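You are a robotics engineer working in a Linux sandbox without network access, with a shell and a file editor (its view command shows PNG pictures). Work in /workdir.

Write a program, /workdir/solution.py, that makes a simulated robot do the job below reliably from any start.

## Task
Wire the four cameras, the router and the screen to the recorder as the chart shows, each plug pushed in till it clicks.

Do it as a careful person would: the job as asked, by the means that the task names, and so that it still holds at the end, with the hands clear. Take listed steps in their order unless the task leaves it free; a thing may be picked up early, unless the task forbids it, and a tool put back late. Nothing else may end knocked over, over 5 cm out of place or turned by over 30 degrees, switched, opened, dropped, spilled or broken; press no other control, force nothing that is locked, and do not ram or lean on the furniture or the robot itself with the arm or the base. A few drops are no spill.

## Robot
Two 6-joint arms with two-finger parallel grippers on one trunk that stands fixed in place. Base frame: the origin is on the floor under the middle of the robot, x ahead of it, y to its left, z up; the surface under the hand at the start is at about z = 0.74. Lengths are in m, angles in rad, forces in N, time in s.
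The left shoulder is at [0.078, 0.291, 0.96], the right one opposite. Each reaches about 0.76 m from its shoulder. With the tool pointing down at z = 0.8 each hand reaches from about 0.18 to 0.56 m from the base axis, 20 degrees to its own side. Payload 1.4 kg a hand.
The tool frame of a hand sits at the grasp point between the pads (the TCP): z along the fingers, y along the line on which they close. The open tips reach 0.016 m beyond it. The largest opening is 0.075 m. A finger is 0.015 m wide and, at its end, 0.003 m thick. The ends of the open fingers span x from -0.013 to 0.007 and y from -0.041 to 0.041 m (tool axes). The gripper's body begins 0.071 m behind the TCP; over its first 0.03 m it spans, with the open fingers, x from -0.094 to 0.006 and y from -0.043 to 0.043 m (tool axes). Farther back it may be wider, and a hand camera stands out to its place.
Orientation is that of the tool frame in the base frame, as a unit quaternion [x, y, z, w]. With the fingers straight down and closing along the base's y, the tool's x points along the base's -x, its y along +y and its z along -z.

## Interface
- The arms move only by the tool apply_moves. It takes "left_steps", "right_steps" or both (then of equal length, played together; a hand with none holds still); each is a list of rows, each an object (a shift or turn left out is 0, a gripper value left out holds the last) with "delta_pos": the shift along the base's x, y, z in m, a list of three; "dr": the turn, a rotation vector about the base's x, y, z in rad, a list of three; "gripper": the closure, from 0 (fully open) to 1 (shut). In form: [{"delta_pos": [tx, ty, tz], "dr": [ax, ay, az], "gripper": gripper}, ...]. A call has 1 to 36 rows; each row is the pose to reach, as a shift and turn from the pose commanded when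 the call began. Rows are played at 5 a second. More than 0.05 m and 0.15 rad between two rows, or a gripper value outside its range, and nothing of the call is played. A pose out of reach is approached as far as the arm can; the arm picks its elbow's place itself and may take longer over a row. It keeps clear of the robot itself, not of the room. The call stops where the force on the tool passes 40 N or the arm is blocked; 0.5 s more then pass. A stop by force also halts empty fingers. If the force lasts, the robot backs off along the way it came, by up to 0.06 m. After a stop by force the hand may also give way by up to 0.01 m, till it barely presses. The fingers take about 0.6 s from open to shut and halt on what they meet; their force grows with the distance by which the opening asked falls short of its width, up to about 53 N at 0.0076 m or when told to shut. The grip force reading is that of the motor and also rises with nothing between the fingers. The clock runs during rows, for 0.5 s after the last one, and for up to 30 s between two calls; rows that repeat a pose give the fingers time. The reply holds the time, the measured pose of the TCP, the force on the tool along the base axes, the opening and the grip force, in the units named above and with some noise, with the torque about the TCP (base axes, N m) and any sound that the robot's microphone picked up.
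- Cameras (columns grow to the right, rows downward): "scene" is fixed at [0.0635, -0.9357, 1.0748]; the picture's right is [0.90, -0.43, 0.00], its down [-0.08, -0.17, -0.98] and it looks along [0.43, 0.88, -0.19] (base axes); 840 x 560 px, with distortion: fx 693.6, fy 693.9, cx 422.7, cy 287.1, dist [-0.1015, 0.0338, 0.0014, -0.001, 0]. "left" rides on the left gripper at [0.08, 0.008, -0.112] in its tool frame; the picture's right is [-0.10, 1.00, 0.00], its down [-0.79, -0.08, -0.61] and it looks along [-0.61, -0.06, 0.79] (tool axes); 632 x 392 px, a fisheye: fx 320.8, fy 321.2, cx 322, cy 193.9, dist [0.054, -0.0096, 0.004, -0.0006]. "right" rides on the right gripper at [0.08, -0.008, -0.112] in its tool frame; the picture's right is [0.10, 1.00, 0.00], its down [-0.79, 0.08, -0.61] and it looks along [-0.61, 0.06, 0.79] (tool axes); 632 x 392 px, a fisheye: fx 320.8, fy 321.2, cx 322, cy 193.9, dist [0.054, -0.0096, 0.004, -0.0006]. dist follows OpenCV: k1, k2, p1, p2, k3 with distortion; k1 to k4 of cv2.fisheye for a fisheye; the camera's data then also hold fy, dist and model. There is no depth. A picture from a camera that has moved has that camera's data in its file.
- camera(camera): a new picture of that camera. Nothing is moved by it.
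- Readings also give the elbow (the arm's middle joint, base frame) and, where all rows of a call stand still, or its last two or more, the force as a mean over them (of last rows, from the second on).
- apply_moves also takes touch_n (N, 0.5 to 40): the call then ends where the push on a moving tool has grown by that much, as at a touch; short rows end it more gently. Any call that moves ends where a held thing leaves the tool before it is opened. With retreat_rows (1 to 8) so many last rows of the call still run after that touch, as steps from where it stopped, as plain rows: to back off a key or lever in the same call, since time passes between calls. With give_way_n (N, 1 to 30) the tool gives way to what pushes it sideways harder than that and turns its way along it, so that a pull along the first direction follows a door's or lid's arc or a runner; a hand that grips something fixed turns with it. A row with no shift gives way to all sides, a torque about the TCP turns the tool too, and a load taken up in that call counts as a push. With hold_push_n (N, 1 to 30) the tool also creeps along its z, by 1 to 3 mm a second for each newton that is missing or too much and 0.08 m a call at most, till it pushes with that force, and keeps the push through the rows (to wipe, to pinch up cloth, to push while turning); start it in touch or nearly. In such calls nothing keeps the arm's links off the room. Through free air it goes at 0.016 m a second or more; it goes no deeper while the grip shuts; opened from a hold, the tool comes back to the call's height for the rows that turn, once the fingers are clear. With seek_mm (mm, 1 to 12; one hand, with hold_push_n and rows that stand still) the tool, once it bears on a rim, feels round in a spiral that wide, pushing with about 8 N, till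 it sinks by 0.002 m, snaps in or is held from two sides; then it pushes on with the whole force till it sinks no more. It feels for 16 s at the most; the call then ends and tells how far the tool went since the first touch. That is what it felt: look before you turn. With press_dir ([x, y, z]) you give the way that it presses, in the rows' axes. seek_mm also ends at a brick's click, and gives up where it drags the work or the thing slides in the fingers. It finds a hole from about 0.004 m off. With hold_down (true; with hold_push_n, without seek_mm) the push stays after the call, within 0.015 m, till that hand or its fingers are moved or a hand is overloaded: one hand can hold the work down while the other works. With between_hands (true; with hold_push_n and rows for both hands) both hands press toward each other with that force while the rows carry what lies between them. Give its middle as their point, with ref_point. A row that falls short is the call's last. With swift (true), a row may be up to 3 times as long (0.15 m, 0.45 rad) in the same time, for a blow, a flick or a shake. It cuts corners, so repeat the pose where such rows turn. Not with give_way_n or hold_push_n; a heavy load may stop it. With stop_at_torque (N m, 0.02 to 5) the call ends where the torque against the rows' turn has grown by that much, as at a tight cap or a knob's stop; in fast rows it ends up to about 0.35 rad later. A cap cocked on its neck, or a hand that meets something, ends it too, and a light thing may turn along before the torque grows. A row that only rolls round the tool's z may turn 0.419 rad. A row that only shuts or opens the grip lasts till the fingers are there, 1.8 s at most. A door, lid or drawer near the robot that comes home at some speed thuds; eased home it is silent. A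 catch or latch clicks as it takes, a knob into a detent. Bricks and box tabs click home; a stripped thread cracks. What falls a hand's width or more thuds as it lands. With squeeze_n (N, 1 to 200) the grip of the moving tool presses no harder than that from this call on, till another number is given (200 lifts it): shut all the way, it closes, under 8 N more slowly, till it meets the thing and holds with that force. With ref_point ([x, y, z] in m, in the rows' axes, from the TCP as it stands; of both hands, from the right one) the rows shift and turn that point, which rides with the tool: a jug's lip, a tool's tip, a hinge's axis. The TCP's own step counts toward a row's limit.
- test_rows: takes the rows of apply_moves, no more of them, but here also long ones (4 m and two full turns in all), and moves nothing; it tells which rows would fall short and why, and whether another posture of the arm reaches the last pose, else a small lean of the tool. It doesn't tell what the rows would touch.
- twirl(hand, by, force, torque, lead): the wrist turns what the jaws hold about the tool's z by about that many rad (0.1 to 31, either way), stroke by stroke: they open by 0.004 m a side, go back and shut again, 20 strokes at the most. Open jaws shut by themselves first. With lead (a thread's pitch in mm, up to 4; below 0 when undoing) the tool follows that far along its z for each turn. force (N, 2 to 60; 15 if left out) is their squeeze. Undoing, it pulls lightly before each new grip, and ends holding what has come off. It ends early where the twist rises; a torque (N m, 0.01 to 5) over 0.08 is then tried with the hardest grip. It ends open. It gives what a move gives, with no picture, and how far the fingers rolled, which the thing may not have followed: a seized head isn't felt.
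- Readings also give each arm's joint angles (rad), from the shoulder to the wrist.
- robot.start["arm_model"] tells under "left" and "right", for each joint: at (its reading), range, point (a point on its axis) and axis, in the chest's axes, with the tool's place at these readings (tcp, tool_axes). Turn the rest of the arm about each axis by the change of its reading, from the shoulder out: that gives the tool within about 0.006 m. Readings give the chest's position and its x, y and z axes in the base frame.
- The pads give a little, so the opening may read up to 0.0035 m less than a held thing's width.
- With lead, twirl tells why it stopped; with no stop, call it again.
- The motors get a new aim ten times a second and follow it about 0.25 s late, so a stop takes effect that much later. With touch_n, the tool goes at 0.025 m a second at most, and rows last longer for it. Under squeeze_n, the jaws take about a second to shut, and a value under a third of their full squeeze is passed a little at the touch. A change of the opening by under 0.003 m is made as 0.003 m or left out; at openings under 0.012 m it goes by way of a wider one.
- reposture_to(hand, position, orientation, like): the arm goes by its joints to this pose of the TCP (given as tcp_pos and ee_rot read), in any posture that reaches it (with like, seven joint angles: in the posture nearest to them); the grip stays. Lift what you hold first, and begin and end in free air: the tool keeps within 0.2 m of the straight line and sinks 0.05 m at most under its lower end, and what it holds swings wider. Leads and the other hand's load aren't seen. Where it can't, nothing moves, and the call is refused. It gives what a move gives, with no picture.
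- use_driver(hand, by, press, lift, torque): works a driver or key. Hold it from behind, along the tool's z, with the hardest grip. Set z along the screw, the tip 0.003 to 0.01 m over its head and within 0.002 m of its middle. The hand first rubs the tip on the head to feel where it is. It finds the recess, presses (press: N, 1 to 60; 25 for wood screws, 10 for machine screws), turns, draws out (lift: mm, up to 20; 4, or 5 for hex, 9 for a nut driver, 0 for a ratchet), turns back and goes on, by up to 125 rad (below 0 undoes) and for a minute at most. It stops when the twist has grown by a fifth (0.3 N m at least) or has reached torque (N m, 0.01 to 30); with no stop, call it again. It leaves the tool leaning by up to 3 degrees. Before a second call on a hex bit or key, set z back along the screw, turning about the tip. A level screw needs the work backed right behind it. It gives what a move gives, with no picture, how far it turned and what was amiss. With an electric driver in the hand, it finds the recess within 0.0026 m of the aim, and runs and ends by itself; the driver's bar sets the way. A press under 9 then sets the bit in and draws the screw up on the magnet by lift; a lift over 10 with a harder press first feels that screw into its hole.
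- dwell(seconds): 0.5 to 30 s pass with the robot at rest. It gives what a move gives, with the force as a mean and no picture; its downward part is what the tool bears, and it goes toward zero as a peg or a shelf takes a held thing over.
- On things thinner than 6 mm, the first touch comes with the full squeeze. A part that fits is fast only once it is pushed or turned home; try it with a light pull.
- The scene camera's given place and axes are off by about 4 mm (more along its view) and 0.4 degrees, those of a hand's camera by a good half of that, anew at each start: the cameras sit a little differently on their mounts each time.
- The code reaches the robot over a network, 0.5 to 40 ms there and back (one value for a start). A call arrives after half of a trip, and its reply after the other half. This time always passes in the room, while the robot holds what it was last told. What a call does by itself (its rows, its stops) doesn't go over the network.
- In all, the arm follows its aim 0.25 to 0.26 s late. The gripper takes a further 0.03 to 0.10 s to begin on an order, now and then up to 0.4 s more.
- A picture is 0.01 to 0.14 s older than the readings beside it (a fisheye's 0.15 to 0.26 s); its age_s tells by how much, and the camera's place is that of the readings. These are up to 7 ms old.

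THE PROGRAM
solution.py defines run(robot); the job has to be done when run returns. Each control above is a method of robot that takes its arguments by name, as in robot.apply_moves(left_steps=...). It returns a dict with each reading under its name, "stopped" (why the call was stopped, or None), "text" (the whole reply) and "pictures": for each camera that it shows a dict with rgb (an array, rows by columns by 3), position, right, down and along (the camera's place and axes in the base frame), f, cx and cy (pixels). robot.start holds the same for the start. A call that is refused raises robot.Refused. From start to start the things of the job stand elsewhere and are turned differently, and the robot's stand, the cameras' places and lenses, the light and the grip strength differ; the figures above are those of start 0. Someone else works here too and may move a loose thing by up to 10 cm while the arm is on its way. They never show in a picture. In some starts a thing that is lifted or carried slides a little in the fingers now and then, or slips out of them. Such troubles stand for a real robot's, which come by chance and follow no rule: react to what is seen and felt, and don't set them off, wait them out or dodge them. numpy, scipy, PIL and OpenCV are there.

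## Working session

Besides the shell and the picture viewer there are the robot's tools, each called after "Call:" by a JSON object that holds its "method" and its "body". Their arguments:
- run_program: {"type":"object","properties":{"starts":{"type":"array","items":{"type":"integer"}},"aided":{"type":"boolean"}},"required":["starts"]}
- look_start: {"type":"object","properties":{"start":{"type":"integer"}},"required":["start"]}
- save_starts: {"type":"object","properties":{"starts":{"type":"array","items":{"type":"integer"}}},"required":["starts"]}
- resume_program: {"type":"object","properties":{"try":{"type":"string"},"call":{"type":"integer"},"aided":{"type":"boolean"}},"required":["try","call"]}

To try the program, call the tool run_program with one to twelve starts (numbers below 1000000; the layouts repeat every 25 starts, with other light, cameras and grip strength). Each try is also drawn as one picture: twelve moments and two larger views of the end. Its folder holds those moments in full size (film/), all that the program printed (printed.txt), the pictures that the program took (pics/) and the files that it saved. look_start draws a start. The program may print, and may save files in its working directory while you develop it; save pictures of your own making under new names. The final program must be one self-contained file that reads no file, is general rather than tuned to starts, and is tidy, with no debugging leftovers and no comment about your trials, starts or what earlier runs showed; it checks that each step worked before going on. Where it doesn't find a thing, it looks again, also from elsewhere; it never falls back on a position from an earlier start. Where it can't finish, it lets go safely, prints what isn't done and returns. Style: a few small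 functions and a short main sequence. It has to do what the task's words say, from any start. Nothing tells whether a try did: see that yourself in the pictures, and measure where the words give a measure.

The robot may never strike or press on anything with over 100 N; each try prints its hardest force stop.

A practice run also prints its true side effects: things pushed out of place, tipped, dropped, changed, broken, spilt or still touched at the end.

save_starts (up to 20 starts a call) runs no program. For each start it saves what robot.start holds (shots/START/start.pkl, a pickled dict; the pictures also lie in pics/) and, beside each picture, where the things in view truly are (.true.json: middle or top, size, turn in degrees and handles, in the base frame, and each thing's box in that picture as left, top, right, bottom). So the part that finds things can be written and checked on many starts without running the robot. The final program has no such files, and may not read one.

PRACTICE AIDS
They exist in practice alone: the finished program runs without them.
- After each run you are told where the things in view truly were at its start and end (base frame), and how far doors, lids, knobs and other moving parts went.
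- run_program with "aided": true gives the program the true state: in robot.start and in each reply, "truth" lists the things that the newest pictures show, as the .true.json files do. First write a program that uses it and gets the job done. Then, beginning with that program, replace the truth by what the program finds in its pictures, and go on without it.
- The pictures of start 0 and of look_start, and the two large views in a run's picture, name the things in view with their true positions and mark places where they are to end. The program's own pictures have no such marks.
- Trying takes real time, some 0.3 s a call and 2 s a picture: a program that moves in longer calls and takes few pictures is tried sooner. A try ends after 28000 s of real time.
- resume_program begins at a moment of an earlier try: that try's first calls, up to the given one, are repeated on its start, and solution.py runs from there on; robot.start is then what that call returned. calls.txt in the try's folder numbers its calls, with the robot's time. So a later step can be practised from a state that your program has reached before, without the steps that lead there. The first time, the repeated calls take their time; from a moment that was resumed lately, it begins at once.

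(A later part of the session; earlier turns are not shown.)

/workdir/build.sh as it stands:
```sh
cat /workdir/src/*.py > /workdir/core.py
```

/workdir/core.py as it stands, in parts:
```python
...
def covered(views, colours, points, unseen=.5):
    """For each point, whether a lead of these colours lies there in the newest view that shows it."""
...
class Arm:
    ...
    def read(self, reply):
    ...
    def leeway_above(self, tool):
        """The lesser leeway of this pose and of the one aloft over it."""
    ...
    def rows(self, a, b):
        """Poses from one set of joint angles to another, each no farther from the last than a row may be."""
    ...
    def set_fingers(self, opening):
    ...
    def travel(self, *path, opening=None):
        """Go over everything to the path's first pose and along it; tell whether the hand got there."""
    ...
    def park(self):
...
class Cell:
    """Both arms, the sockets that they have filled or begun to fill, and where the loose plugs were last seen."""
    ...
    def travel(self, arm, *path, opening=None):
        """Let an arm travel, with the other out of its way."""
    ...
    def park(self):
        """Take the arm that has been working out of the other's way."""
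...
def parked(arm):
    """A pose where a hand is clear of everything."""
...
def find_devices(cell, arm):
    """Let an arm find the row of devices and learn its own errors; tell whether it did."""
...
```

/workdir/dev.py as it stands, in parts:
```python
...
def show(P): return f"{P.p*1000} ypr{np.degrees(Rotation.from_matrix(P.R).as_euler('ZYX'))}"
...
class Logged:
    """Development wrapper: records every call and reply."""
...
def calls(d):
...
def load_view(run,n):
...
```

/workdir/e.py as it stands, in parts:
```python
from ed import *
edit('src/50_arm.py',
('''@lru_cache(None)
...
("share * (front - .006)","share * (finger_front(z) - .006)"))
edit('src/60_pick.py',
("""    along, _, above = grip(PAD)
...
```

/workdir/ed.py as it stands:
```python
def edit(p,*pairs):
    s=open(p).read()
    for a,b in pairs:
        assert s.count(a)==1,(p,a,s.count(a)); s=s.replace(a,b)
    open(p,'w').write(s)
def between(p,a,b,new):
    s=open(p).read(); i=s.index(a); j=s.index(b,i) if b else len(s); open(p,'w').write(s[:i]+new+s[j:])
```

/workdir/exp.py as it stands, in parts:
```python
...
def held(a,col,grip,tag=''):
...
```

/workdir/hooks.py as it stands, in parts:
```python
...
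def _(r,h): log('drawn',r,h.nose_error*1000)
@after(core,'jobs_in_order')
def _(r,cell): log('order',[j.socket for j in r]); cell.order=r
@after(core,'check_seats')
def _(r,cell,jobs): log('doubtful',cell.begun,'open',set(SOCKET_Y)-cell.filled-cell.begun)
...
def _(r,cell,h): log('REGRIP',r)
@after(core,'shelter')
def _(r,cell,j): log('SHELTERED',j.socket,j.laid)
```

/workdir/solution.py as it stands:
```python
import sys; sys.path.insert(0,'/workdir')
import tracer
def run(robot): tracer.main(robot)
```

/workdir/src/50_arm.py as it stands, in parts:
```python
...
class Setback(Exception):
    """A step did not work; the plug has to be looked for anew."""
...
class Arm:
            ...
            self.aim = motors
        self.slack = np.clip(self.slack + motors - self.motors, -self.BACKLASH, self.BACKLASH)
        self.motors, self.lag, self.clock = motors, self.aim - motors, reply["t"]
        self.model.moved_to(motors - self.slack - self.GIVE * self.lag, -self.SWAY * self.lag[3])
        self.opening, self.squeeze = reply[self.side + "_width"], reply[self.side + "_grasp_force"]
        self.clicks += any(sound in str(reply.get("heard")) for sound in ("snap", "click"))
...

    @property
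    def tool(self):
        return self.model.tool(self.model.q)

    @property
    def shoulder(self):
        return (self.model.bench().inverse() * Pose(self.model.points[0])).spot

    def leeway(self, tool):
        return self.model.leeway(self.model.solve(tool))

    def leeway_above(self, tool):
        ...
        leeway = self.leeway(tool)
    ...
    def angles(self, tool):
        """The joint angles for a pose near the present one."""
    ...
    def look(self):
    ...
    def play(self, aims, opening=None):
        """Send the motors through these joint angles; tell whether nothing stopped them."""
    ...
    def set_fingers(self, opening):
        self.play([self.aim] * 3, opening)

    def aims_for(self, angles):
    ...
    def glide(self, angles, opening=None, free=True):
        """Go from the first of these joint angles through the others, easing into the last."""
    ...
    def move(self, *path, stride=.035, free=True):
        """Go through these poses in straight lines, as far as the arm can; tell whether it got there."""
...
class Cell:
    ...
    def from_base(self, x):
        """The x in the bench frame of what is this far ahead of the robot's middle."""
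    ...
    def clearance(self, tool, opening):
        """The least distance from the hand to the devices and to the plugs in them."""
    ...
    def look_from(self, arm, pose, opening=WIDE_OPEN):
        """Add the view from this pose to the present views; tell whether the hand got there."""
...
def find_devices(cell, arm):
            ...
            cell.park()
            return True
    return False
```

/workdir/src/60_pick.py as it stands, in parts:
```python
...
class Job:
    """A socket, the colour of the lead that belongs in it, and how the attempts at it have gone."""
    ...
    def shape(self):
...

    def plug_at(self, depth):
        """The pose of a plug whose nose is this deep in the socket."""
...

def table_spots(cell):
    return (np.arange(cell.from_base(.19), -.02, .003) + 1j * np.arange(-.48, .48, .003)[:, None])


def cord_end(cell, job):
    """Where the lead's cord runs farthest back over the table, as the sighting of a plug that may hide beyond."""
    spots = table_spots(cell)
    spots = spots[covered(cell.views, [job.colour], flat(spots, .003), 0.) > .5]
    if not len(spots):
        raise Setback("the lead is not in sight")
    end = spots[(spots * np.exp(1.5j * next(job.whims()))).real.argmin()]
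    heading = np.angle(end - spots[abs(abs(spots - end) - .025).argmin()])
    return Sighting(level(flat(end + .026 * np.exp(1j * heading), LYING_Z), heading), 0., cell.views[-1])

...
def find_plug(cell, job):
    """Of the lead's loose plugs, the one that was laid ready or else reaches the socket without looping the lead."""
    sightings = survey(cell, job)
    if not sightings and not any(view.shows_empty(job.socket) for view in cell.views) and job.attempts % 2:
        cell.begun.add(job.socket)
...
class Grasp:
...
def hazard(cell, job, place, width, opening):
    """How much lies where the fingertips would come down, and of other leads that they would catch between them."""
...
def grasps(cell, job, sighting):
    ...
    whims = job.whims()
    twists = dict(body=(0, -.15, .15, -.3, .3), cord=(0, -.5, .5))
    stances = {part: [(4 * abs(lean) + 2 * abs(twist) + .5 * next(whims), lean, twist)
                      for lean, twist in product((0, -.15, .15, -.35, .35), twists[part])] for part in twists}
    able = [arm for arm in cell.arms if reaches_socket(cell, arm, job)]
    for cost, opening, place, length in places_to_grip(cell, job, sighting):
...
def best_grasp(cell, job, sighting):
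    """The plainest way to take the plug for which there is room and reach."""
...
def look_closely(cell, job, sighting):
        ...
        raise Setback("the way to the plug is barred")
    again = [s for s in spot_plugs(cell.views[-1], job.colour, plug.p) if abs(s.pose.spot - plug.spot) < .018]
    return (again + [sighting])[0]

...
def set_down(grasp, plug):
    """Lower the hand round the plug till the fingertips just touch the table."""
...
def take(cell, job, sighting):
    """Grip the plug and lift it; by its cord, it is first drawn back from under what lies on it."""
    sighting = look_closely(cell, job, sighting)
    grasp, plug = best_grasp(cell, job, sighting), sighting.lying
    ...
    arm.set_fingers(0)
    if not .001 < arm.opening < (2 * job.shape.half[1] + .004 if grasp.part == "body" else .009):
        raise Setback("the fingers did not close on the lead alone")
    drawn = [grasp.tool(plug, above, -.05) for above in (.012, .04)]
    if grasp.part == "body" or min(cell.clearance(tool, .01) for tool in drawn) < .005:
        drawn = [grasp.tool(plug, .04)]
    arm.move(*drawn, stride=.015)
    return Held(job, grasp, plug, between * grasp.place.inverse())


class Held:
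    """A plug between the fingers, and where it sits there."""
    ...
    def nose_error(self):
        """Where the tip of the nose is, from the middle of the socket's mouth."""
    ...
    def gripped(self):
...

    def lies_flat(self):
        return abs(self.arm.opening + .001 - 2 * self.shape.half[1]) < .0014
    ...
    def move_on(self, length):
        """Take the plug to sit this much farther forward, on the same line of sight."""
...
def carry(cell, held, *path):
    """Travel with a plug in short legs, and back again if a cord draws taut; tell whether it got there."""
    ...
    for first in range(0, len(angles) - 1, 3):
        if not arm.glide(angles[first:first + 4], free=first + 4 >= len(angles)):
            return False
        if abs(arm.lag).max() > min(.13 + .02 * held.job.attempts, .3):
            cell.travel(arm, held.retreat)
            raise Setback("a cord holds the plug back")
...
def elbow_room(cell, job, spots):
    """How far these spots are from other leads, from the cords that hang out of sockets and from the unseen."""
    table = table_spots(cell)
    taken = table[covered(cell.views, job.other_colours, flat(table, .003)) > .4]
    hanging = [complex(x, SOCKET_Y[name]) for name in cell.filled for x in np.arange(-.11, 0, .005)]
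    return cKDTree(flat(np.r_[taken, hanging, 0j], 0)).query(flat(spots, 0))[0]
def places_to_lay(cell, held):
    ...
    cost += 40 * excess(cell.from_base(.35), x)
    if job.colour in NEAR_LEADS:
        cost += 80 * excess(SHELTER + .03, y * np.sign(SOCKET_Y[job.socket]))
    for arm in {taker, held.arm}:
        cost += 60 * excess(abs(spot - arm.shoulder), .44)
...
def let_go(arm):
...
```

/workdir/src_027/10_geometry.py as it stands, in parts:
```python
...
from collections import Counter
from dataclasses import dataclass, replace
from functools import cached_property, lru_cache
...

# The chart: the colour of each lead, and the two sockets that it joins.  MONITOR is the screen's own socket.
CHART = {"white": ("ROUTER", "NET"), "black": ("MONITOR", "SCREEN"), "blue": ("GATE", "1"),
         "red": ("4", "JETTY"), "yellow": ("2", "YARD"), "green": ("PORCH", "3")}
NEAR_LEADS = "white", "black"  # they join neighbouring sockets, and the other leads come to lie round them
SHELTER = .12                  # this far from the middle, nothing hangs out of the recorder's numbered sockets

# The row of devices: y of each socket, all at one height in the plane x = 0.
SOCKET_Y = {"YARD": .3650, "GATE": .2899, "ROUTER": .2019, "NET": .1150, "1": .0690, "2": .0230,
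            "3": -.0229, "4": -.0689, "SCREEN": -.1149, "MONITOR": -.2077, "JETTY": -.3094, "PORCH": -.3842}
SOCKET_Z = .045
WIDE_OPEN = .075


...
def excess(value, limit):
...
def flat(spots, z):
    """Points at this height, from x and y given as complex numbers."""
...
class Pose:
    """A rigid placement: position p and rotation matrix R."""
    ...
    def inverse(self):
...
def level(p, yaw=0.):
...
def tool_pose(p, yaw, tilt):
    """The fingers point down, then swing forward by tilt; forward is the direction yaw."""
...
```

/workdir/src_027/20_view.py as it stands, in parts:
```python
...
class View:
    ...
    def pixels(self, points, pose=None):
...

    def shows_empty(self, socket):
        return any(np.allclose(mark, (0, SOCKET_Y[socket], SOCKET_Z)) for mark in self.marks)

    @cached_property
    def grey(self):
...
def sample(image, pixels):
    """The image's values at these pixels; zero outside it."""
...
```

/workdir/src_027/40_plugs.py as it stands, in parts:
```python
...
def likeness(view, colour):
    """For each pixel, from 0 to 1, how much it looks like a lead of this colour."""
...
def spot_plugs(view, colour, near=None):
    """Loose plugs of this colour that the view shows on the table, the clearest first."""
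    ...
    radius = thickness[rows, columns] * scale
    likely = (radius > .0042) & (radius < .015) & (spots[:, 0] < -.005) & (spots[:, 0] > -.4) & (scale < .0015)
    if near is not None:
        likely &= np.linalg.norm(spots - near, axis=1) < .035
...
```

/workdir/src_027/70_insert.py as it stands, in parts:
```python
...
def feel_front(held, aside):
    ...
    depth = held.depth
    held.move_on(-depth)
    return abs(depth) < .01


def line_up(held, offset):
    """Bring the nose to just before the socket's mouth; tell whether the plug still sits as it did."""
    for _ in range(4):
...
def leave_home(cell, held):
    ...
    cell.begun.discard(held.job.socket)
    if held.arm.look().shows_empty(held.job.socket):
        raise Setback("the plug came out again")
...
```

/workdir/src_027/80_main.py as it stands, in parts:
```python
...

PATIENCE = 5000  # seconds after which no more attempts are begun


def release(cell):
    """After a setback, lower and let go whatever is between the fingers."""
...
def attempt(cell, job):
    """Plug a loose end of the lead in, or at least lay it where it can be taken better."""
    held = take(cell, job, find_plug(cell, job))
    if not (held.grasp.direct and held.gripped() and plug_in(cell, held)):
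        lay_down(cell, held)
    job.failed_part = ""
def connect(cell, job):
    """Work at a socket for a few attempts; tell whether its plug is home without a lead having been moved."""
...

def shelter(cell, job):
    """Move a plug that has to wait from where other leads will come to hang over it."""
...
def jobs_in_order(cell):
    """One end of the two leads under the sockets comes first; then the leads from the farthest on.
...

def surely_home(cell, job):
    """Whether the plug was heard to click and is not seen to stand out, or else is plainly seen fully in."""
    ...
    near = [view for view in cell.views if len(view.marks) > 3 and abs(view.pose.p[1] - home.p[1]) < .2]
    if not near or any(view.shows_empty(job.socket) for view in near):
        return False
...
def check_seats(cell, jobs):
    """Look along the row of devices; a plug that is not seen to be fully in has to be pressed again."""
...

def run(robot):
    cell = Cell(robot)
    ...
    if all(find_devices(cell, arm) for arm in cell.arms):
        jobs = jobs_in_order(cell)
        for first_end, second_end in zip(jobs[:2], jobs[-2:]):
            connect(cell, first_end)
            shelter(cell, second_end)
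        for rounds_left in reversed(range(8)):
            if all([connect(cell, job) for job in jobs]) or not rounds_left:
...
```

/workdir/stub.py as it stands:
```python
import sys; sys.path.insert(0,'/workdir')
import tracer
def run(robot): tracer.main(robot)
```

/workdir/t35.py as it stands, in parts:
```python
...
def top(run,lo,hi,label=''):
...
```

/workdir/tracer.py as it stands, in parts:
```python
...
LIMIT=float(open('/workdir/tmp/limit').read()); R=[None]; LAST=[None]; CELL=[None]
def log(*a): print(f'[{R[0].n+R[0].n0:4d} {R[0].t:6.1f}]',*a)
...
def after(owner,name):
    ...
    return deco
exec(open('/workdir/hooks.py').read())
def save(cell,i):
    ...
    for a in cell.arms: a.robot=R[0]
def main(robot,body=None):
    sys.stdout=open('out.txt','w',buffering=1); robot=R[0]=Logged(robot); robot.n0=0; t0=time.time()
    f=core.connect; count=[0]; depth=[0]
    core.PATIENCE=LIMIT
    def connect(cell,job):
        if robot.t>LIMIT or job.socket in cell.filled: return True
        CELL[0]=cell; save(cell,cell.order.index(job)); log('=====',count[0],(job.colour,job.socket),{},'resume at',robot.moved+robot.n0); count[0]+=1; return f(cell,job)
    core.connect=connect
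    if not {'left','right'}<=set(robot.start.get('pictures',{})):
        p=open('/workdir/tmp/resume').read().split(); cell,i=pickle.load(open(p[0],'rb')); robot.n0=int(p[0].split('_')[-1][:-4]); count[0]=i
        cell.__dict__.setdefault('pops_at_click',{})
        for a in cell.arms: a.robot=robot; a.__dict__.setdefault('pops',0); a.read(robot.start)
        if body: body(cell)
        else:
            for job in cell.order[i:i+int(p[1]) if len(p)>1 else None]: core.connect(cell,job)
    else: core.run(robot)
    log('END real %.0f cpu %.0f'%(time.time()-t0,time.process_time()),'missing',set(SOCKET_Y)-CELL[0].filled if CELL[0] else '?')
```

```bash
cd /workdir && cat > t37.py <<'E'
# t37.py run a b: top-down maps from the survey views of jobs a..b (newest not preferred)
from t35 import *
import re
ims=[]
for d in sorted(glob.glob(f'runs/{sys.argv[1]}_*')):
    L=open(d+'/out.txt').read().split('\n'); k=[i for i,l in enumerate(L) if '=====' in l]
    j=int(sys.argv[2])
    if j>=len(k): continue
    lo=int(L[k[j]][1:5]); hi=[int(l[1:5]) for l in L[k[j]:] if '] grasp' in l][1]
    if j==0: lo=0
    ims.append(top(d[5:],lo,hi))
rows(ims,212)
E
python3 t37.py 016 4; cp tmp/a.png tmp/b.png; python3 t37.py 027 0
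```

```text
(no output)
```

View /workdir/tmp/b.png

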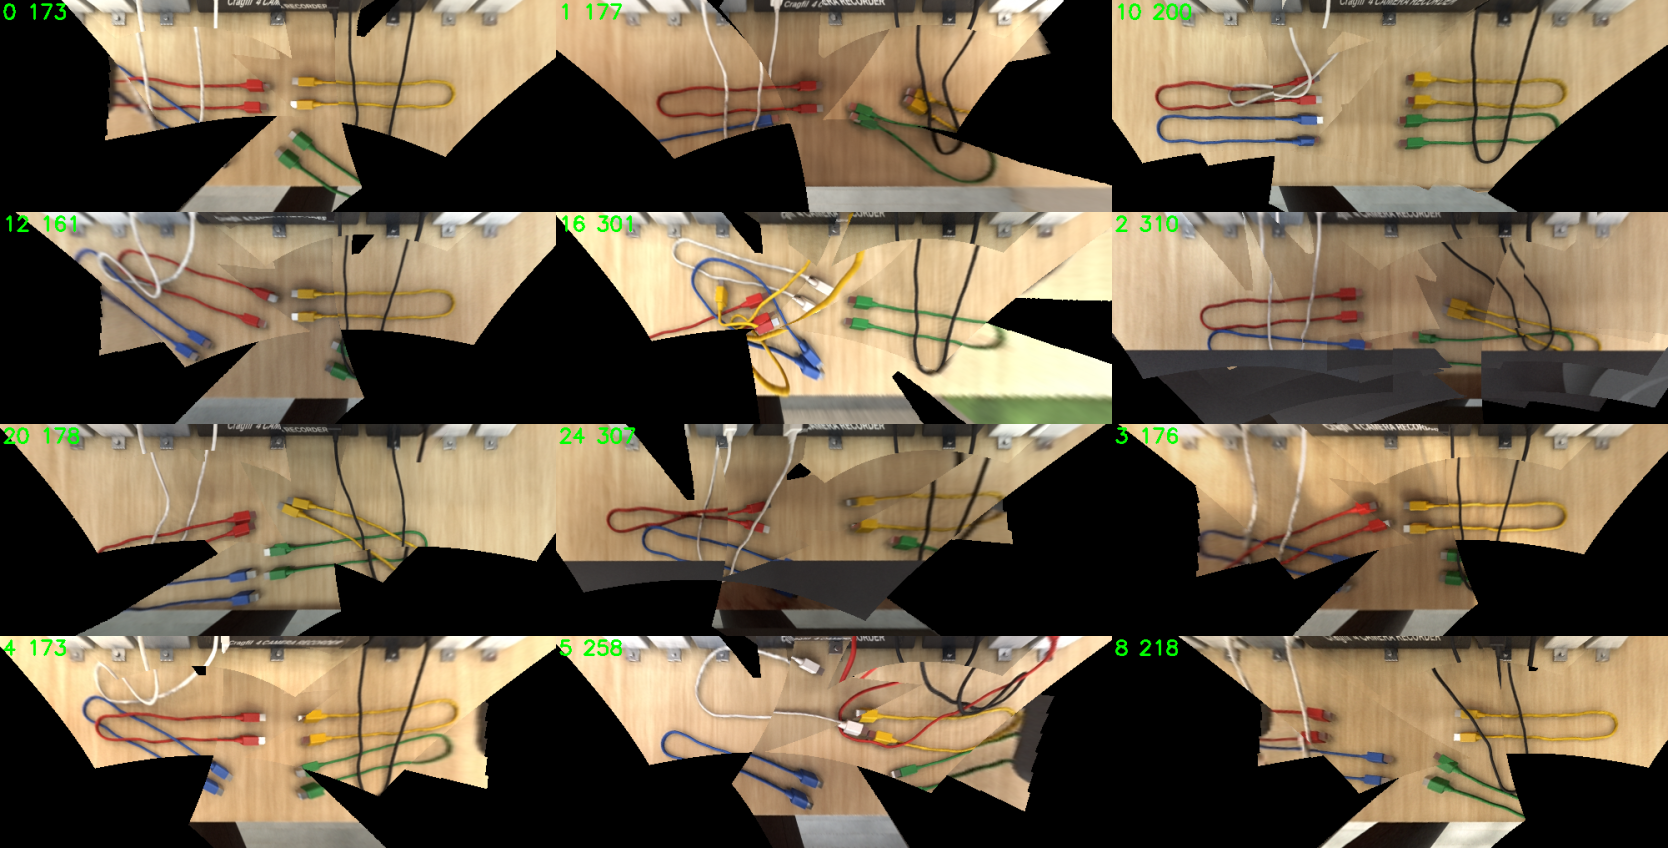

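View /workdir/tmp/a.png

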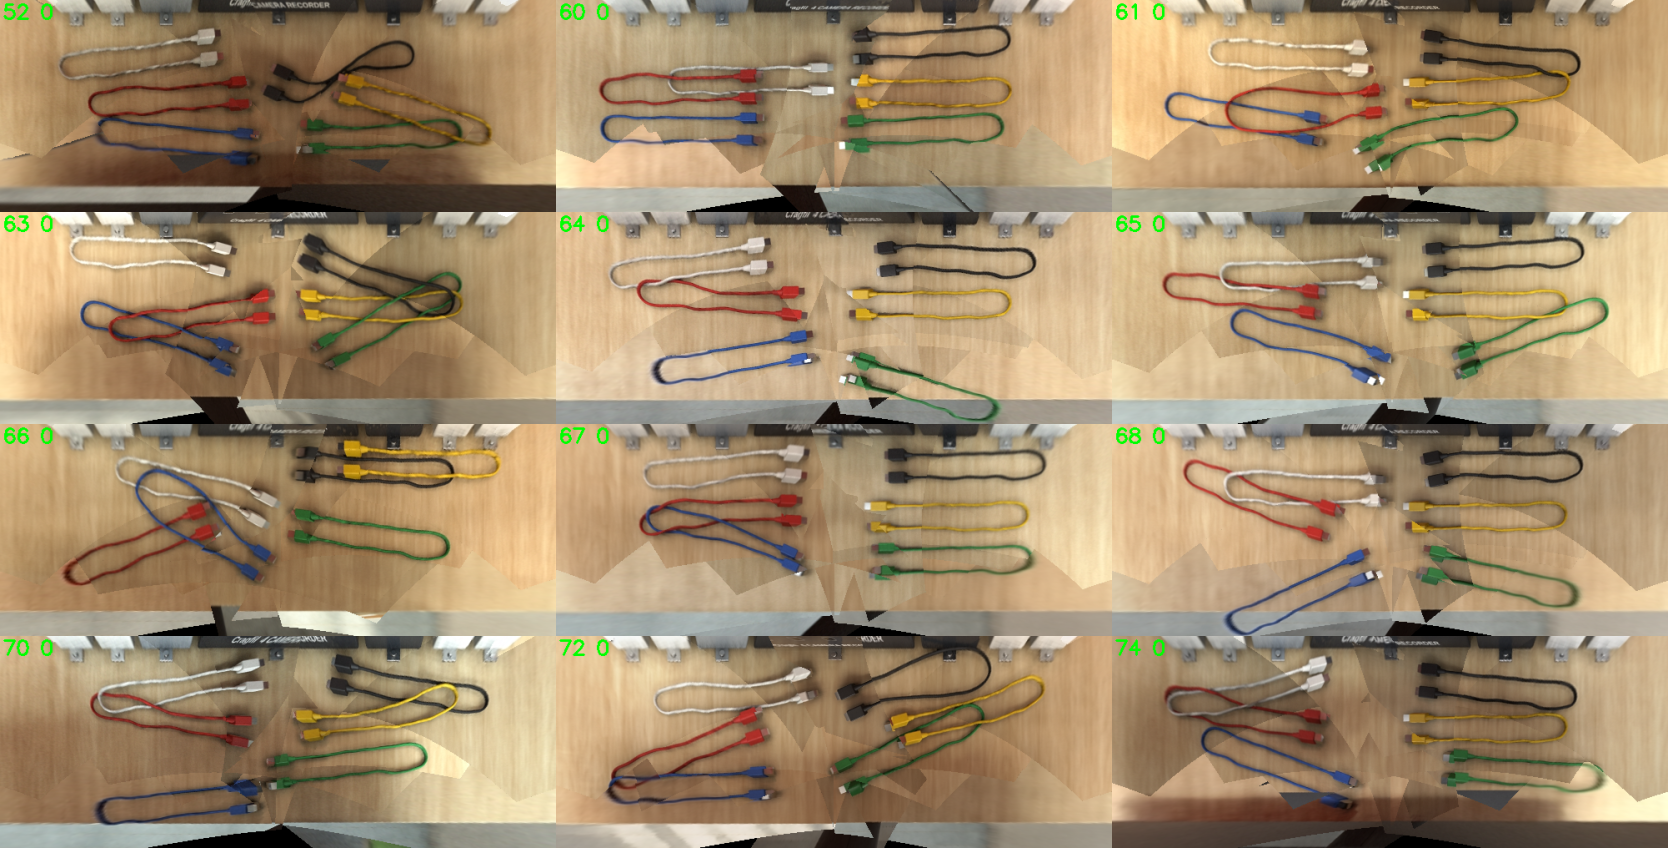

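```bash
cd /workdir && cat > e1.py <<'E'
from ed import *
edit('src/10_geometry.py',
('''# The chart: the colour of each lead, and the two sockets that it joins.  MONITOR is the screen's own socket.
CHART = {"white": ("ROUTER", "NET"), "black": ("MONITOR", "SCREEN"), "blue": ("GATE", "1"),
         "red": ("4", "JETTY"), "yellow": ("2", "YARD"), "green": ("PORCH", "3")}
NEAR_LEADS = "white", "black"  # they join neighbouring sockets, and the other leads come to lie round them
SHELTER = .12                  # this far from the middle, nothing hangs out of the recorder's numbered sockets
''','''# The chart: the colour of each lead, and the two sockets that it joins.  MONITOR is the screen's own socket.
# The leads are wired in this order: first those that lie under the sockets, then the one with the least slack.
CHART = {"white": ("ROUTER", "NET"), "black": ("MONITOR", "SCREEN"), "yellow": ("2", "YARD"),
         "green": ("PORCH", "3"), "red": ("4", "JETTY"), "blue": ("GATE", "1")}
'''))
edit('src/20_view.py',('''    def shows_empty(self, socket):
        return any(np.allclose(mark, (0, SOCKET_Y[socket], SOCKET_Z)) for mark in self.marks)

''',''))
edit('src/40_plugs.py',
('''    likely = (radius > .0042) & (radius < .015) & (spots[:, 0] < -.005) & (spots[:, 0] > -.4) & (scale < .0015)
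''','''    on_table = (spots[:, 0] < -.005) & (spots[:, 0] > -.4) & (abs(spots[:, 1]) < .5)
    likely = on_table & (radius > .0042) & (radius < .015) & (scale < .0015)
'''))
edit('src/50_arm.py',('''        self.play([self.aim] * 3, opening)
''','''        any(self.play([self.aim] * 3, opening) for _ in range(2))
'''))
edit('src/60_pick.py',
('''    def plug_at(self, depth):''','''    @property
    def anchor(self):
        """Where the cord leaves a plug that is home."""
        return complex(-.04, SOCKET_Y[self.socket])

    def seen_empty(self, view):
        mouth = [(0, SOCKET_Y[self.socket], SOCKET_Z)]
        hidden = self.colour != "black" and sample(likeness(view, self.colour), view.pixels(mouth))[0] > .5
        return not hidden and any(np.allclose(mark, mouth) for mark in view.marks)

    def plug_at(self, depth):'''),
('''    heading = np.angle(end - spots[abs(abs(spots - end) - .025).argmin()])
''','''    heading = np.angle(end - spots[(excess(abs(abs(spots - end) - .025), .003) + .1 * abs(spots - job.anchor)).argmin()])
'''),
("any(view.shows_empty(job.socket) for view in cell.views)","any(map(job.seen_empty, cell.views))"),
('''    twists = dict(body=(0, -.15, .15, -.3, .3), cord=(0, -.5, .5))
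    stances = {part: [(4 * abs(lean) + 2 * abs(twist) + .5 * next(whims), lean, twist)
                      for lean, twist in product((0, -.15, .15, -.35, .35), twists[part])] for part in twists}
''','''    leans = dict(body=(0, -.15, .15, -.35, .35), cord=(0, -.25, .25, -.55, .55))
    twists = dict(body=(0, -.15, .15, -.3, .3), cord=(0, -.5, .5))
    stances = {part: [(4 * abs(lean) + 2 * abs(twist) + .5 * next(whims), lean, twist)
                      for lean, twist in product(leans[part], twists[part])] for part in twists}
'''),
('''    again = [s for s in spot_plugs(cell.views[-1], job.colour, plug.p) if abs(s.pose.spot - plug.spot) < .018]
''','''    if not sighting.quality:
        return cord_end(cell, job)
    again = [s for s in spot_plugs(cell.views[-1], job.colour, plug.p) if abs(s.pose.spot - plug.spot) < .018]
'''),
('''    """Grip the plug and lift it; by its cord, it is first drawn back from under what lies on it."""
''','''    """Shut the fingers on the plug or its cord."""
'''),
('''    if not .001 < arm.opening < (2 * job.shape.half[1] + .004 if grasp.part == "body" else .009):
        raise Setback("the fingers did not close on the lead alone")
    drawn = [grasp.tool(plug, above, -.05) for above in (.012, .04)]
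    if grasp.part == "body" or min(cell.clearance(tool, .01) for tool in drawn) < .005:
        drawn = [grasp.tool(plug, .04)]
    arm.move(*drawn, stride=.015)
    return Held(job, grasp, plug, between * grasp.place.inverse())
''','''    held = Held(job, grasp, plug, between * grasp.place.inverse())
    if not (held.gripped() if grasp.part == "body" else .001 < arm.opening < .009):
        raise Setback("the fingers did not close on the lead alone")
    return held


def lift(cell, held):
    """Raise a plug off the table; by its cord, it is first drawn back from under what lies on it."""
    grasp, plug = held.grasp, held.taken_from
    way = [grasp.tool(plug, above, -.05) for above in (.012, .04)]
    if grasp.part == "body" or min(cell.clearance(tool, .01) for tool in way) < .005:
        way = [grasp.tool(plug, .04)]
    held.arm.move(*way, stride=.015)
    if held.taut():
        raise Setback("a cord holds the plug down")
'''),
('''    def lies_flat(self):''','''    def taut(self):
        return abs(self.arm.lag).max() > min(.13 + .02 * self.job.attempts, .3)

    def lies_flat(self):'''),
('''        if not arm.glide(angles[first:first + 4], free=first + 4 >= len(angles)):
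            return False
        if abs(arm.lag).max() > min(.13 + .02 * held.job.attempts, .3):
''','''        if not arm.glide(angles[first:first + 4], free=first + 4 >= len(angles)):
            raise Setback("the hand is caught")
        if held.taut():
'''),
('''    if job.colour in NEAR_LEADS:
        cost += 80 * excess(SHELTER + .03, y * np.sign(SOCKET_Y[job.socket]))
''',''))
edit('src/70_insert.py',
('''    held.move_on(-depth)
    return abs(depth) < .01
''','''    if abs(depth) < .01:
        held.move_on(-depth)
    return abs(depth) < .01
'''),
('''tell whether the plug still sits as it did."""''','''tell whether it is there and the plug sits as it did."""'''),
('''            break
    return True


def enter''','''            break
    return all(abs(held.nose_error[1:] - offset) < .003)


def enter'''),
("held.arm.look().shows_empty(held.job.socket)","held.job.seen_empty(held.arm.look())"))
edit('src/80_main.py',
('''    held = take(cell, job, find_plug(cell, job))
''','''    held = take(cell, job, find_plug(cell, job))
    lift(cell, held)
'''),
("any(view.shows_empty(job.socket) for view in near)","any(map(job.seen_empty, near))"),
('''        jobs = jobs_in_order(cell)
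        for first_end, second_end in zip(jobs[:2], jobs[-2:]):
            connect(cell, first_end)
            shelter(cell, second_end)
''','''        note_leads(cell)
        jobs = [Job(colour, socket) for colour in CHART for socket in CHART[colour]]
        for job in jobs:
            connect(cell, job)
            if job.colour in IN_THE_WAY and cell.filled >= set(CHART[job.colour]):
                dress(cell, job.colour)
'''),
('''PATIENCE = 5000  # seconds after which no more attempts are begun
''','''PATIENCE = 5000                           # seconds after which no more attempts are begun
IN_THE_WAY = "white", "black", "yellow"  # once wired, their slack lies over plugs that are still loose
'''))
between('src/80_main.py','def shelter','def surely_home','''def lay_aside(cell, held):
    """Swing a held cord outward about its socket, and leave it along the devices."""
    arm, anchor = held.arm, held.job.anchor
    side = np.sign(anchor.imag)
    spot = complex(-.075, anchor.imag + side * .9 * abs(arm.tool.spot - anchor))
    carry(cell, held, tool_pose(flat(spot, .03), -1.2 * side, .25))
    let_go(arm)


def dress(cell, colour):
    """Lay the slack of a wired lead out of the way."""
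    job = Job(colour, min(CHART[colour], key=lambda socket: abs(SOCKET_Y[socket])))
    arm = cell.arms[job.anchor.imag < 0]
    for job.attempts in range(3):
        cell.views = []
        for x in (-.12, max(-.2, cell.from_base(.3))):
            cell.look_from(arm, tool_pose((x, arm.sign * .15, .14), 0, .25))
        try:
            sighting = cord_end(cell, job)
            back = job.anchor - sighting.pose.spot
            if back.real < .12 or -arm.sign * np.angle(back) > .9:
                return
            lay_aside(cell, take(cell, job, sighting))
        except Setback:
            release(cell)


def note_leads(cell):
    """Note about where the plugs of each lead lie."""
    for colour in CHART:
        places = [s.pose.p[:2] for view in cell.views for s in spot_plugs(view, colour) if s.quality > .62]
        cell.last_seen[colour] = complex(*np.median(places or [(-.25, 0)], axis=0))


''')
E
python3 e1.py && sh build.sh && python3 -c "import core" && cat dev.py | head -60
```

```text
import sys,pickle,time,os
import numpy as np,cv2
import core
from core import *
np.set_printoptions(precision=1,suppress=True,linewidth=200)
def show(P): return f"{P.p*1000} ypr{np.degrees(Rotation.from_matrix(P.R).as_euler('ZYX'))}"
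def overlay(view,items,scale=1,box=None):
    im=view.rgb[:,:,::-1]; o=np.zeros(2)
    if box is not None:
        c=view.pixels(box[0]); w,h=box[1]; o=np.clip(np.round(c-(w/2,h/2)),0,(632-w,392-h)).astype(int); im=im[o[1]:o[1]+h,o[0]:o[0]+w]
    im=cv2.resize(im,None,fx=scale,fy=scale,interpolation=cv2.INTER_CUBIC); txt=[]
    for col,P,t in items:
        pts,_,_=outline(shape_of(col),P.inverse()(view.pose.p))
        for p in (view.pixels(P(pts))-o+.5)*scale-.5: cv2.circle(im,tuple(np.round(p).astype(int)),0 if scale<3 else 1,(255,0,255),-1)
        p=(view.pixels(P([.014+shape_of(col).nose,0,0]))-o+.5)*scale-.5; cv2.circle(im,tuple(np.round(p).astype(int)),2,(255,255,0),-1); txt.append((p,t))
    im=im[::-1,::-1].copy()
    for p,t in txt: cv2.putText(im,t,(int(im.shape[1]-p[0]),int(im.shape[0]-p[1])),0,.4,(255,0,0))
    return im
def tile(ims,cols,f='/workdir/tmp/a.png'):
    ims=list(ims)
    while len(ims)%cols: ims.append(ims[0]*0)
    cv2.imwrite(f,np.vstack([np.hstack(ims[i:i+cols]) for i in range(0,len(ims),cols)]))
def extra(r): return {k:v for k,v in r.items() if not k.startswith(('left','right','chest','text','pictures','truth'))}
class Logged:
    """Development wrapper: records every call and reply."""
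    def __init__(s,robot):
        s.robot=robot; s.start=robot.start; s.Refused=robot.Refused; s.n=0; s.t=0; s.moved=0; s.n0=0
        s.f=open('calls.pkl','wb'); s.dump(('start',{},robot.start))
    def dump(s,c):
        r=dict(c[2]); r['pictures']={k:{**p,'rgb':None} for k,p in r.get('pictures',{}).items()}
        pickle.dump((c[0],c[1],r),s.f); s.f.flush()
    def __getattr__(s,name):
        def f(**kw):
            r=getattr(s.robot,name)(**kw); s.n+=1; s.dump((name,kw,r)); s.t=r.get('t',s.t)
            if name!='camera': s.moved=s.n
            e={k:v for k,v in extra(r).items() if k not in('t','taken','stops so far') and not k.startswith('stopped in') and v}
            if e: print(f'   [#{s.n+s.n0} t={s.t}]',e)
            return r
        return f
def calls(d):
    out=[]
    with open(d+'/calls.pkl','rb') as f:
        while True:
            try: out.append(pickle.load(f))
            except EOFError: return out
def load_view(run,n):
    d=pickle.load(open(f'/workdir/runs/{run}/views/{n:04d}.pkl','rb'))
    v=View(dict(rgb=cv2.imdecode(d['png'],1),f=d['focal'][0],fy=d['focal'][1],cx=d['centre'][0],cy=d['centre'][1],dist=d['lens']),Pose(*d['pose']),Pose(*d['mount']),d['opening']); v.marks=d['marks']; v.side=d['side']
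    return v
```

```bash
cd /workdir && cat > e2.py <<'E'
from ed import *
edit('src/60_pick.py',
('''    spots = spots[covered(cell.views, [job.colour], flat(spots, .003), 0.) > .5]
''','''    spots = spots[covered(cell.views, [job.colour], flat(spots, .003), 0.) > .5]
    if job.socket in cell.filled:
        spots = spots[abs(spots - job.anchor) < .55 * CORD_LENGTH]
'''))
edit('src/10_geometry.py',('WIDE_OPEN = .075\n','CORD_LENGTH = .5\nWIDE_OPEN = .075\n'))
between('src/80_main.py','def run(robot)',None,'''def wire(cell):
    """Wire lead after lead; then check the plugs and make up for what is missing."""
    jobs = [Job(colour, socket) for colour in CHART for socket in CHART[colour]]
    for job in jobs:
        connect(cell, job)
        if job.colour in IN_THE_WAY and cell.filled >= set(CHART[job.colour]):
            dress(cell, job.colour)
    for _ in range(8):
        check_seats(cell, jobs)
        if all([connect(cell, job) for job in jobs]):
            break


def run(robot):
    cell = Cell(robot)
    for arm in cell.arms:
        arm.move(parked(arm))
    if all(find_devices(cell, arm) for arm in cell.arms):
        note_leads(cell)
        wire(cell)
        cell.park()
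    for socket in sorted(set(SOCKET_Y) - cell.filled):
        print(f"not done: no plug is home in {socket}")
''')
edit('hooks.py',('''@after(core,'jobs_in_order')
def _(r,cell): log('order',[j.socket for j in r]); cell.order=r
''',''),("""@after(core,'shelter')
def _(r,cell,j): log('SHELTERED',j.socket,j.laid)""","""@after(core,'lay_aside')
def _(r,cell,h): log('SHELTERED',h.job.colour,h.arm.tool.p*1000)
@after(core,'cord_end')
def _(r,cell,j): log('cord end',j.colour,r.pose.p*1000,'%.0f'%np.degrees(r.pose.heading))
@after(core,'dress')
def _(r,cell,c): log('DRESSED',c)
@after(core.Setback,'__init__')
def _(r,s,t): log('setback',t)
"""))
between('tracer.py','def main',None,'''def main(robot,body=None):
    sys.stdout=open('out.txt','w',buffering=1); robot=R[0]=Logged(robot); robot.n0=0; t0=time.time()
    f=core.connect; g=core.check_seats; d=core.dress; count=[0]; skip=set()
    core.PATIENCE=LIMIT
    def connect(cell,job):
        if robot.t>LIMIT or job.socket in cell.filled: return True
        CELL[0]=cell; save(cell,count[0]); log('=====',count[0],(job.colour,job.socket),{},'resume at',robot.moved+robot.n0); count[0]+=1; return f(cell,job)
    core.connect=connect
    core.check_seats=lambda cell,jobs: robot.t>LIMIT or g(cell,jobs)
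    core.dress=lambda cell,c: robot.t>LIMIT or skip>=set(CHART[c]) or d(cell,c)
    if not {'left','right'}<=set(robot.start.get('pictures',{})):
        p=open('/workdir/tmp/resume').read().split(); cell,i=pickle.load(open(p[0],'rb')); robot.n0=int(p[0].split('_')[-1][:-4]); count[0]=i
        skip|=cell.filled
        for a in cell.arms: a.robot=robot; a.read(robot.start)
        (body or core.wire)(cell)
    else: core.run(robot)
    log('END real %.0f cpu %.0f'%(time.time()-t0,time.process_time()),'missing',set(SOCKET_Y)-CELL[0].filled if CELL[0] else '?')
''')
E
python3 e2.py && sh build.sh && cat > t38.py <<'E'
# offline check of dress on 016 views
from dev import *
import glob,re
for d in sorted(glob.glob('runs/016_*'))[:6]:
    class Rb: pass
    rb=Rb(); rb.start=calls(d)[0][2]; cell=Cell(rb)
    L=open(d+'/out.txt').read().split('\n'); k=[i for i,l in enumerate(L) if '=====' in l]
    dv=[l for l in L if 'devices' in l][0]; x=float(re.findall(r'-?\d+\.\d*',dv)[-3])/1000
    for a in cell.arms: a.model.state[6]=x
    lo=int(L[k[4]][1:5]); hi=[int(l[1:5]) for l in L[k[4]:] if '] grasp' in l][1]
    cell.views=[load_view(d[5:],n) for n in sorted(int(f[-8:-4]) for f in glob.glob(d+'/views/*')) if lo<n<=hi]
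    cell.filled={'NET','ROUTER','SCREEN','MONITOR'}
    for job in Job('white','NET'),Job('black','SCREEN'):
        try:
            s=cord_end(cell,job); g=best_grasp(cell,job,s); t=g.tool(s.lying)
            side=np.sign(job.anchor.imag); spot=complex(-.075,job.anchor.imag+side*.9*abs(t.spot-job.anchor)); e=tool_pose(flat(spot,.03),-1.2*side,.25)
            print(d,x,job.colour,show(s.pose),g.arm.side,show(t),'| end',e.p*1000,'%.2f %.3f'%(g.arm.leeway_above(e),cell.clearance(e,.02)))
        except Setback as e: print(d,job.colour,e)
E
python3 t38.py; python3 -c "
import tracer,core
tracer.R[0]=type('r',(),dict(n=0,n0=0,t=0))
try: raise core.Setback('x')
except core.Setback as e: print(e)"
```

```text
runs/016_start0 0.5542999999999999 white [-238.6  215.9    6.5] ypr[-159.4    0.     0. ] left [-195.3  234.    17. ] ypr[-151.7   14.3  180. ] | end [-75.  291.1  30. ] 0.74 0.022
runs/016_start0 0.5542999999999999 black [-246.1 -198.1    6.5] ypr[173.7   0.    0. ] right [-211.3 -202.2   17. ] ypr[172.4  14.3 180. ] | end [ -75. -288.   30.] 0.68 0.030
runs/016_start1 0.5109 white [-253.9  195.     6.5] ypr[180.   0.   0.] left [-159.   195.9   17. ] ypr[176.4  14.3 180. ] | end [-75.  244.5  30. ] 0.85 0.011
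runs/016_start1 0.5109 black [-241.3 -227.6    6.5] ypr[-167.5    0.     0. ] right [-184.  -213.7   17. ] ypr[-161.    14.3 -180. ] | end [ -75. -272.   30.] 0.79 0.025
runs/016_start10 0.481 white [-179.6  296.3    6.5] ypr[116.6   0.    0. ] left [-163.8  265.    17. ] ypr[ 117.6   14.3 -180. ] | end [-75. 290.  30.] 0.89 0.023
runs/016_start10 0.481 black [-286.9 -199.7    6.5] ypr[-130.6    0.     0. ] left [-261.1 -163.2   19.6] ypr[  83.7   32.1 -163. ] | end [ -75.  -318.6   30. ] -1.00 0.021
runs/016_start12 0.5054 white [-237.2  217.6    6.5] ypr[156.   0.   0.] left [-169.   206.1   17. ] ypr[-164.1   14.3 -180. ] | end [-75.  257.1  30. ] 0.86 0.020
runs/016_start12 0.5054 black [-297.6 -153.1    6.5] ypr[-144.5    0.     0. ] left [-231.7 -113.9   17. ] ypr[ 22.1  14.3 180. ] | end [ -75.  -287.4   30. ] -1.00 0.030
runs/016_start16 0.5441 white [-178.8   31.1    6.5] ypr[-139.4    0.     0. ] left [-131.3   75.1   17. ] ypr[ 47.1  14.3 180. ] | end [-75.  204.7  30. ] 0.76 0.008
runs/016_start16 0.5441 black [-235.5 -165.4    6.5] ypr[167.5   0.    0. ] right [-190.3 -178.1   17. ] ypr[157.   14.3 180. ] | end [ -75.  -261.6   30. ] 0.73 0.020
runs/016_start2 0.4352 white [-249.6  161.6    6.5] ypr[167.5   0.    0. ] right [-183.6  144.8   16.7] ypr[-23.5  33.2 180. ] | end [-75. 247.  30.] -1.00 0.013
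runs/016_start2 0.4352 black [-262.1   64.7    6.5] ypr[130.6   0.    0. ] right [-220.6   -2.2   20. ] ypr[-80.2  24.9 164.2] | end [ -75.  -306.5   30. ] 0.68 0.024
[   0    0.0] setback x
x
```

```bash
cd /workdir && cat > e3.py <<'E'
from ed import *
edit('src/60_pick.py',
('''def table_spots(cell):
    return (np.arange(cell.from_base(.19), -.02, .003) + 1j * np.arange(-.48, .48, .003)[:, None])
''','''def lead_spots(cell, colours, unseen=0.):
    """The spots of the table on which leads of these colours lie."""
    spots = np.arange(cell.from_base(.19), -.02, .003) + 1j * np.arange(-.48, .48, .003)[:, None]
    return spots[covered(cell.views, colours, flat(spots, .003), unseen) > .45]
'''),
('''    spots = table_spots(cell)
    spots = spots[covered(cell.views, [job.colour], flat(spots, .003), 0.) > .5]
    if job.socket in cell.filled:
        spots = spots[abs(spots - job.anchor) < .55 * CORD_LENGTH]
''','''    spots = lead_spots(cell, [job.colour])
'''),
('''    heading = np.angle(end - spots[(excess(abs(abs(spots - end) - .025), .003) + .1 * abs(spots - job.anchor)).argmin()])
''','''    heading = np.angle(end - spots[abs(abs(spots - end) - .025).argmin()])
'''),
('''    table = table_spots(cell)
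    taken = table[covered(cell.views, job.other_colours, flat(table, .003)) > .4]
''','''    taken = lead_spots(cell, job.other_colours, unseen=1.)
'''),
('''    if not sighting.quality:
        return cord_end(cell, job)
''',''))
edit('src/10_geometry.py',('CORD_LENGTH = .5\n',''))
between('src/80_main.py','def lay_aside','def note_leads','')
open('src/75_dress.py','w').write('''

# ---------------------------------------------------------------- laying slack aside

def ways_to_swing(cell, job, arm):
    """Costs, places to grip a wired lead's cord where it lies far back, and where each has to go."""
    cord = lead_spots(cell, [job.colour])
    for spot in cord[::3]:
        back = job.anchor - spot
        outward = -arm.sign * np.angle(back)
        near = cord[abs(cord - spot) < .015]
        if abs(back) < .27 and back.real > .1 and -.5 < outward < .8 and len(near) > 8:
            heading = np.angle(((near - near.mean()) ** 2).sum()) / 2
            place = level(flat(near.mean(), .0035), heading)
            aside = level((-.075, job.anchor.imag + arm.sign * .93 * abs(back), .015),
                          heading - arm.sign * (1.3 - outward))
            yield hazard(cell, job, place, .007, .028) - 20 * abs(back) + 3 * outward + abs(heading), place, aside


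def best_swing(cell, job, grasp):
    for _, *places in sorted(ways_to_swing(cell, job, grasp.arm), key=lambda way: way[0]):
        tools = [grasp.tool(place) for place in places]
        if all(cell.clearance(tool, grasp.opening) > .005 and grasp.arm.leeway_above(tool) > .1 for tool in tools):
            return places
    return None


def dress(cell, colour):
    """Swing the slack of a wired lead outward about its inner socket, off the plugs that are still loose."""
    job = Job(colour, min(CHART[colour], key=lambda socket: abs(SOCKET_Y[socket])))
    arm = cell.arms[job.anchor.imag < 0]
    grasp = Grasp(arm, .028, tilt=.1)
    for _ in range(3):
        cell.views = []
        for x in (-.12, max(-.19, cell.from_base(.28))):
            cell.look_from(arm, tool_pose((x, arm.sign * .15, .12), 0, .2))
        swing = best_swing(cell, job, grasp)
        if not (swing and cell.travel(arm, grasp.tool(swing[0], .05), opening=grasp.opening)):
            return
        set_down(grasp, swing[0])
        arm.set_fingers(0)
        with suppress(Setback):
            if arm.opening > .001:
                carry(cell, Held(job, grasp, swing[0], Pose()), grasp.tool(swing[1]))
        release(cell)


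''')
edit('src/10_geometry.py',('from dataclasses','from contextlib import suppress\nfrom dataclasses'))
edit('hooks.py',("""@after(core,'lay_aside')
def _(r,cell,h): log('SHELTERED',h.job.colour,h.arm.tool.p*1000)
""","""@after(core,'best_swing')
def _(r,cell,j,g): log('swing',j.colour,r and [show(p) for p in r])
@after(core,'let_go')
def _(r,arm): log('let go %.1f'%(arm.opening*1000-12),arm.tool.p*1000)
"""))
E
python3 e3.py && sh build.sh && cat > t38.py <<'E'
# offline check of dress on 016 views
from dev import *
import glob,re
for d in sorted(glob.glob('runs/016_*')):
    class Rb: pass
    rb=Rb(); rb.start=calls(d)[0][2]; cell=Cell(rb)
    L=open(d+'/out.txt').read().split('\n'); k=[i for i,l in enumerate(L) if '=====' in l]
    dv=[l for l in L if 'devices' in l][0]; x=float(re.findall(r'-?\d+\.\d*',dv)[-3])/1000
    for a in cell.arms: a.model.state[6]=x
    lo=int(L[k[4]][1:5]); hi=[int(l[1:5]) for l in L[k[4]:] if '] grasp' in l][1]
    cell.views=[load_view(d[5:],n) for n in sorted(int(f[-8:-4]) for f in glob.glob(d+'/views/*')) if lo<n<=hi]
    cell.filled={'NET','ROUTER','SCREEN','MONITOR'}
    for job,arm in zip((Job('white','NET'),Job('black','SCREEN')),cell.arms):
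        t=time.time(); r=best_swing(cell,job,Grasp(arm,.028,tilt=.1)); print(d,'%.2f'%x,job.colour,r and [show(p) for p in r],'%.1f'%(time.time()-t))
E
python3 t38.py
```

```text
runs/016_start0 0.55 white ['[-173.3  155.     3.5] ypr[6.8 0.  0. ]', '[-75.  242.3  15. ] ypr[-52.8   0.    0. ]'] 0.3
runs/016_start0 0.55 black ['[-193.3 -141.6    3.5] ypr[-4.3  0.   0. ]', '[ -75.  -262.3   15. ] ypr[60.7  0.   0. ]'] 0.0
runs/016_start1 0.51 white ['[-160.6  195.9    3.5] ypr[-4.9  0.   0. ]', '[-75.  250.6  15. ] ypr[-46.1   0.    0. ]'] 0.2
runs/016_start1 0.51 black ['[-179.4 -212.7    3.5] ypr[21.6  0.   0. ]', '[ -75.  -273.8   15. ] ypr[61.  0.  0.]'] 0.0
runs/016_start10 0.48 white ['[-152.7  199.4    3.5] ypr[-83.5   0.    0. ]', '[-75.  249.3  15. ] ypr[-121.4    0.     0. ]'] 0.3
runs/016_start10 0.48 black ['[-183.7 -153.7    3.5] ypr[-7.3  0.   0. ]', '[ -75.  -255.2   15. ] ypr[52.5  0.   0. ]'] 0.2
runs/016_start12 0.51 white None 0.4
runs/016_start12 0.51 black ['[-154.3 -196.5    3.5] ypr[-20.8   0.    0. ]', '[ -75.  -245.6   15. ] ypr[17.5  0.   0. ]'] 0.0
runs/016_start16 0.54 white ['[-148.6   50.8    3.5] ypr[51.7  0.   0. ]', '[-75.  234.5  15. ] ypr[-51.1   0.    0. ]'] 0.2
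runs/016_start16 0.54 black ['[-190.4 -179.3    3.5] ypr[-24.8   0.    0. ]', '[ -75.  -265.1   15. ] ypr[27.  0.  0.]'] 0.0
runs/016_start2 0.44 white ['[-151.8  218.8    3.5] ypr[-8.1  0.   0. ]', '[-75.  257.3  15. ] ypr[-39.8   0.    0. ]'] 1.3
runs/016_start2 0.44 black None 0.0
runs/016_start20 0.50 white ['[-141.1  176.     3.5] ypr[5. 0. 0.]', '[-75.  228.3  15. ] ypr[-38.9   0.    0. ]'] 0.3
runs/016_start20 0.50 black ['[-155.5 -225.5    3.5] ypr[-3.4  0.   0. ]', '[ -75.  -264.2   15. ] ypr[27.8  0.   0. ]'] 0.1
runs/016_start24 0.45 white ['[-144.2  131.7    3.5] ypr[-33.6   0.    0. ]', '[-75.  213.1  15. ] ypr[-98.8   0.    0. ]'] 0.3
runs/016_start24 0.45 black None 0.7
runs/016_start3 0.54 white ['[-173.9  196.4    3.5] ypr[6.7 0.  0. ]', '[-75.  260.1  15. ] ypr[-36.9   0.    0. ]'] 0.2
runs/016_start3 0.54 black ['[-159.  -199.7    3.5] ypr[-16.9   0.    0. ]', '[ -75.  -251.5   15. ] ypr[21.7  0.   0. ]'] 0.0
runs/016_start4 0.50 white None 0.1
runs/016_start4 0.50 black ['[-189.3 -159.6    3.5] ypr[-24.4   0.    0. ]', '[ -75.  -265.4   15. ] ypr[34.2  0.   0. ]'] 0.1
runs/016_start5 0.53 white None 0.2
runs/016_start5 0.53 black None 0.0
runs/016_start8 0.50 white None 0.2
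runs/016_start8 0.50 black ['[-218.1 -187.2    3.5] ypr[18.4  0.   0. ]', '[ -75.  -293.8   15. ] ypr[70.3  0.   0. ]'] 0.1
```

```bash
cd /workdir && python3 - <<'E'
from ed import *
edit('src/75_dress.py',('''            yield hazard(cell, job, place, .007, .028) - 20 * abs(back) + 3 * outward + abs(heading), place, aside
''','''            cost = .3 * hazard(cell, job, place, .007, .028) - 30 * abs(back) + 3 * outward + abs(heading)
            yield cost, place, aside
'''),('''        for x in (-.12, max(-.19, cell.from_base(.28))):
            cell.look_from(arm, tool_pose((x, arm.sign * .15, .12), 0, .2))
''','''        for x, tilt in ((-.13, .2), (max(-.21, cell.from_base(.28)), 0)):
            cell.look_from(arm, tool_pose((x, arm.sign * .16, .12), 0, tilt))
'''))
E
sh build.sh; echo 620 > tmp/limit; rm -f tmp/more; cp stub.py solution.py
```

```text
(no output)
```

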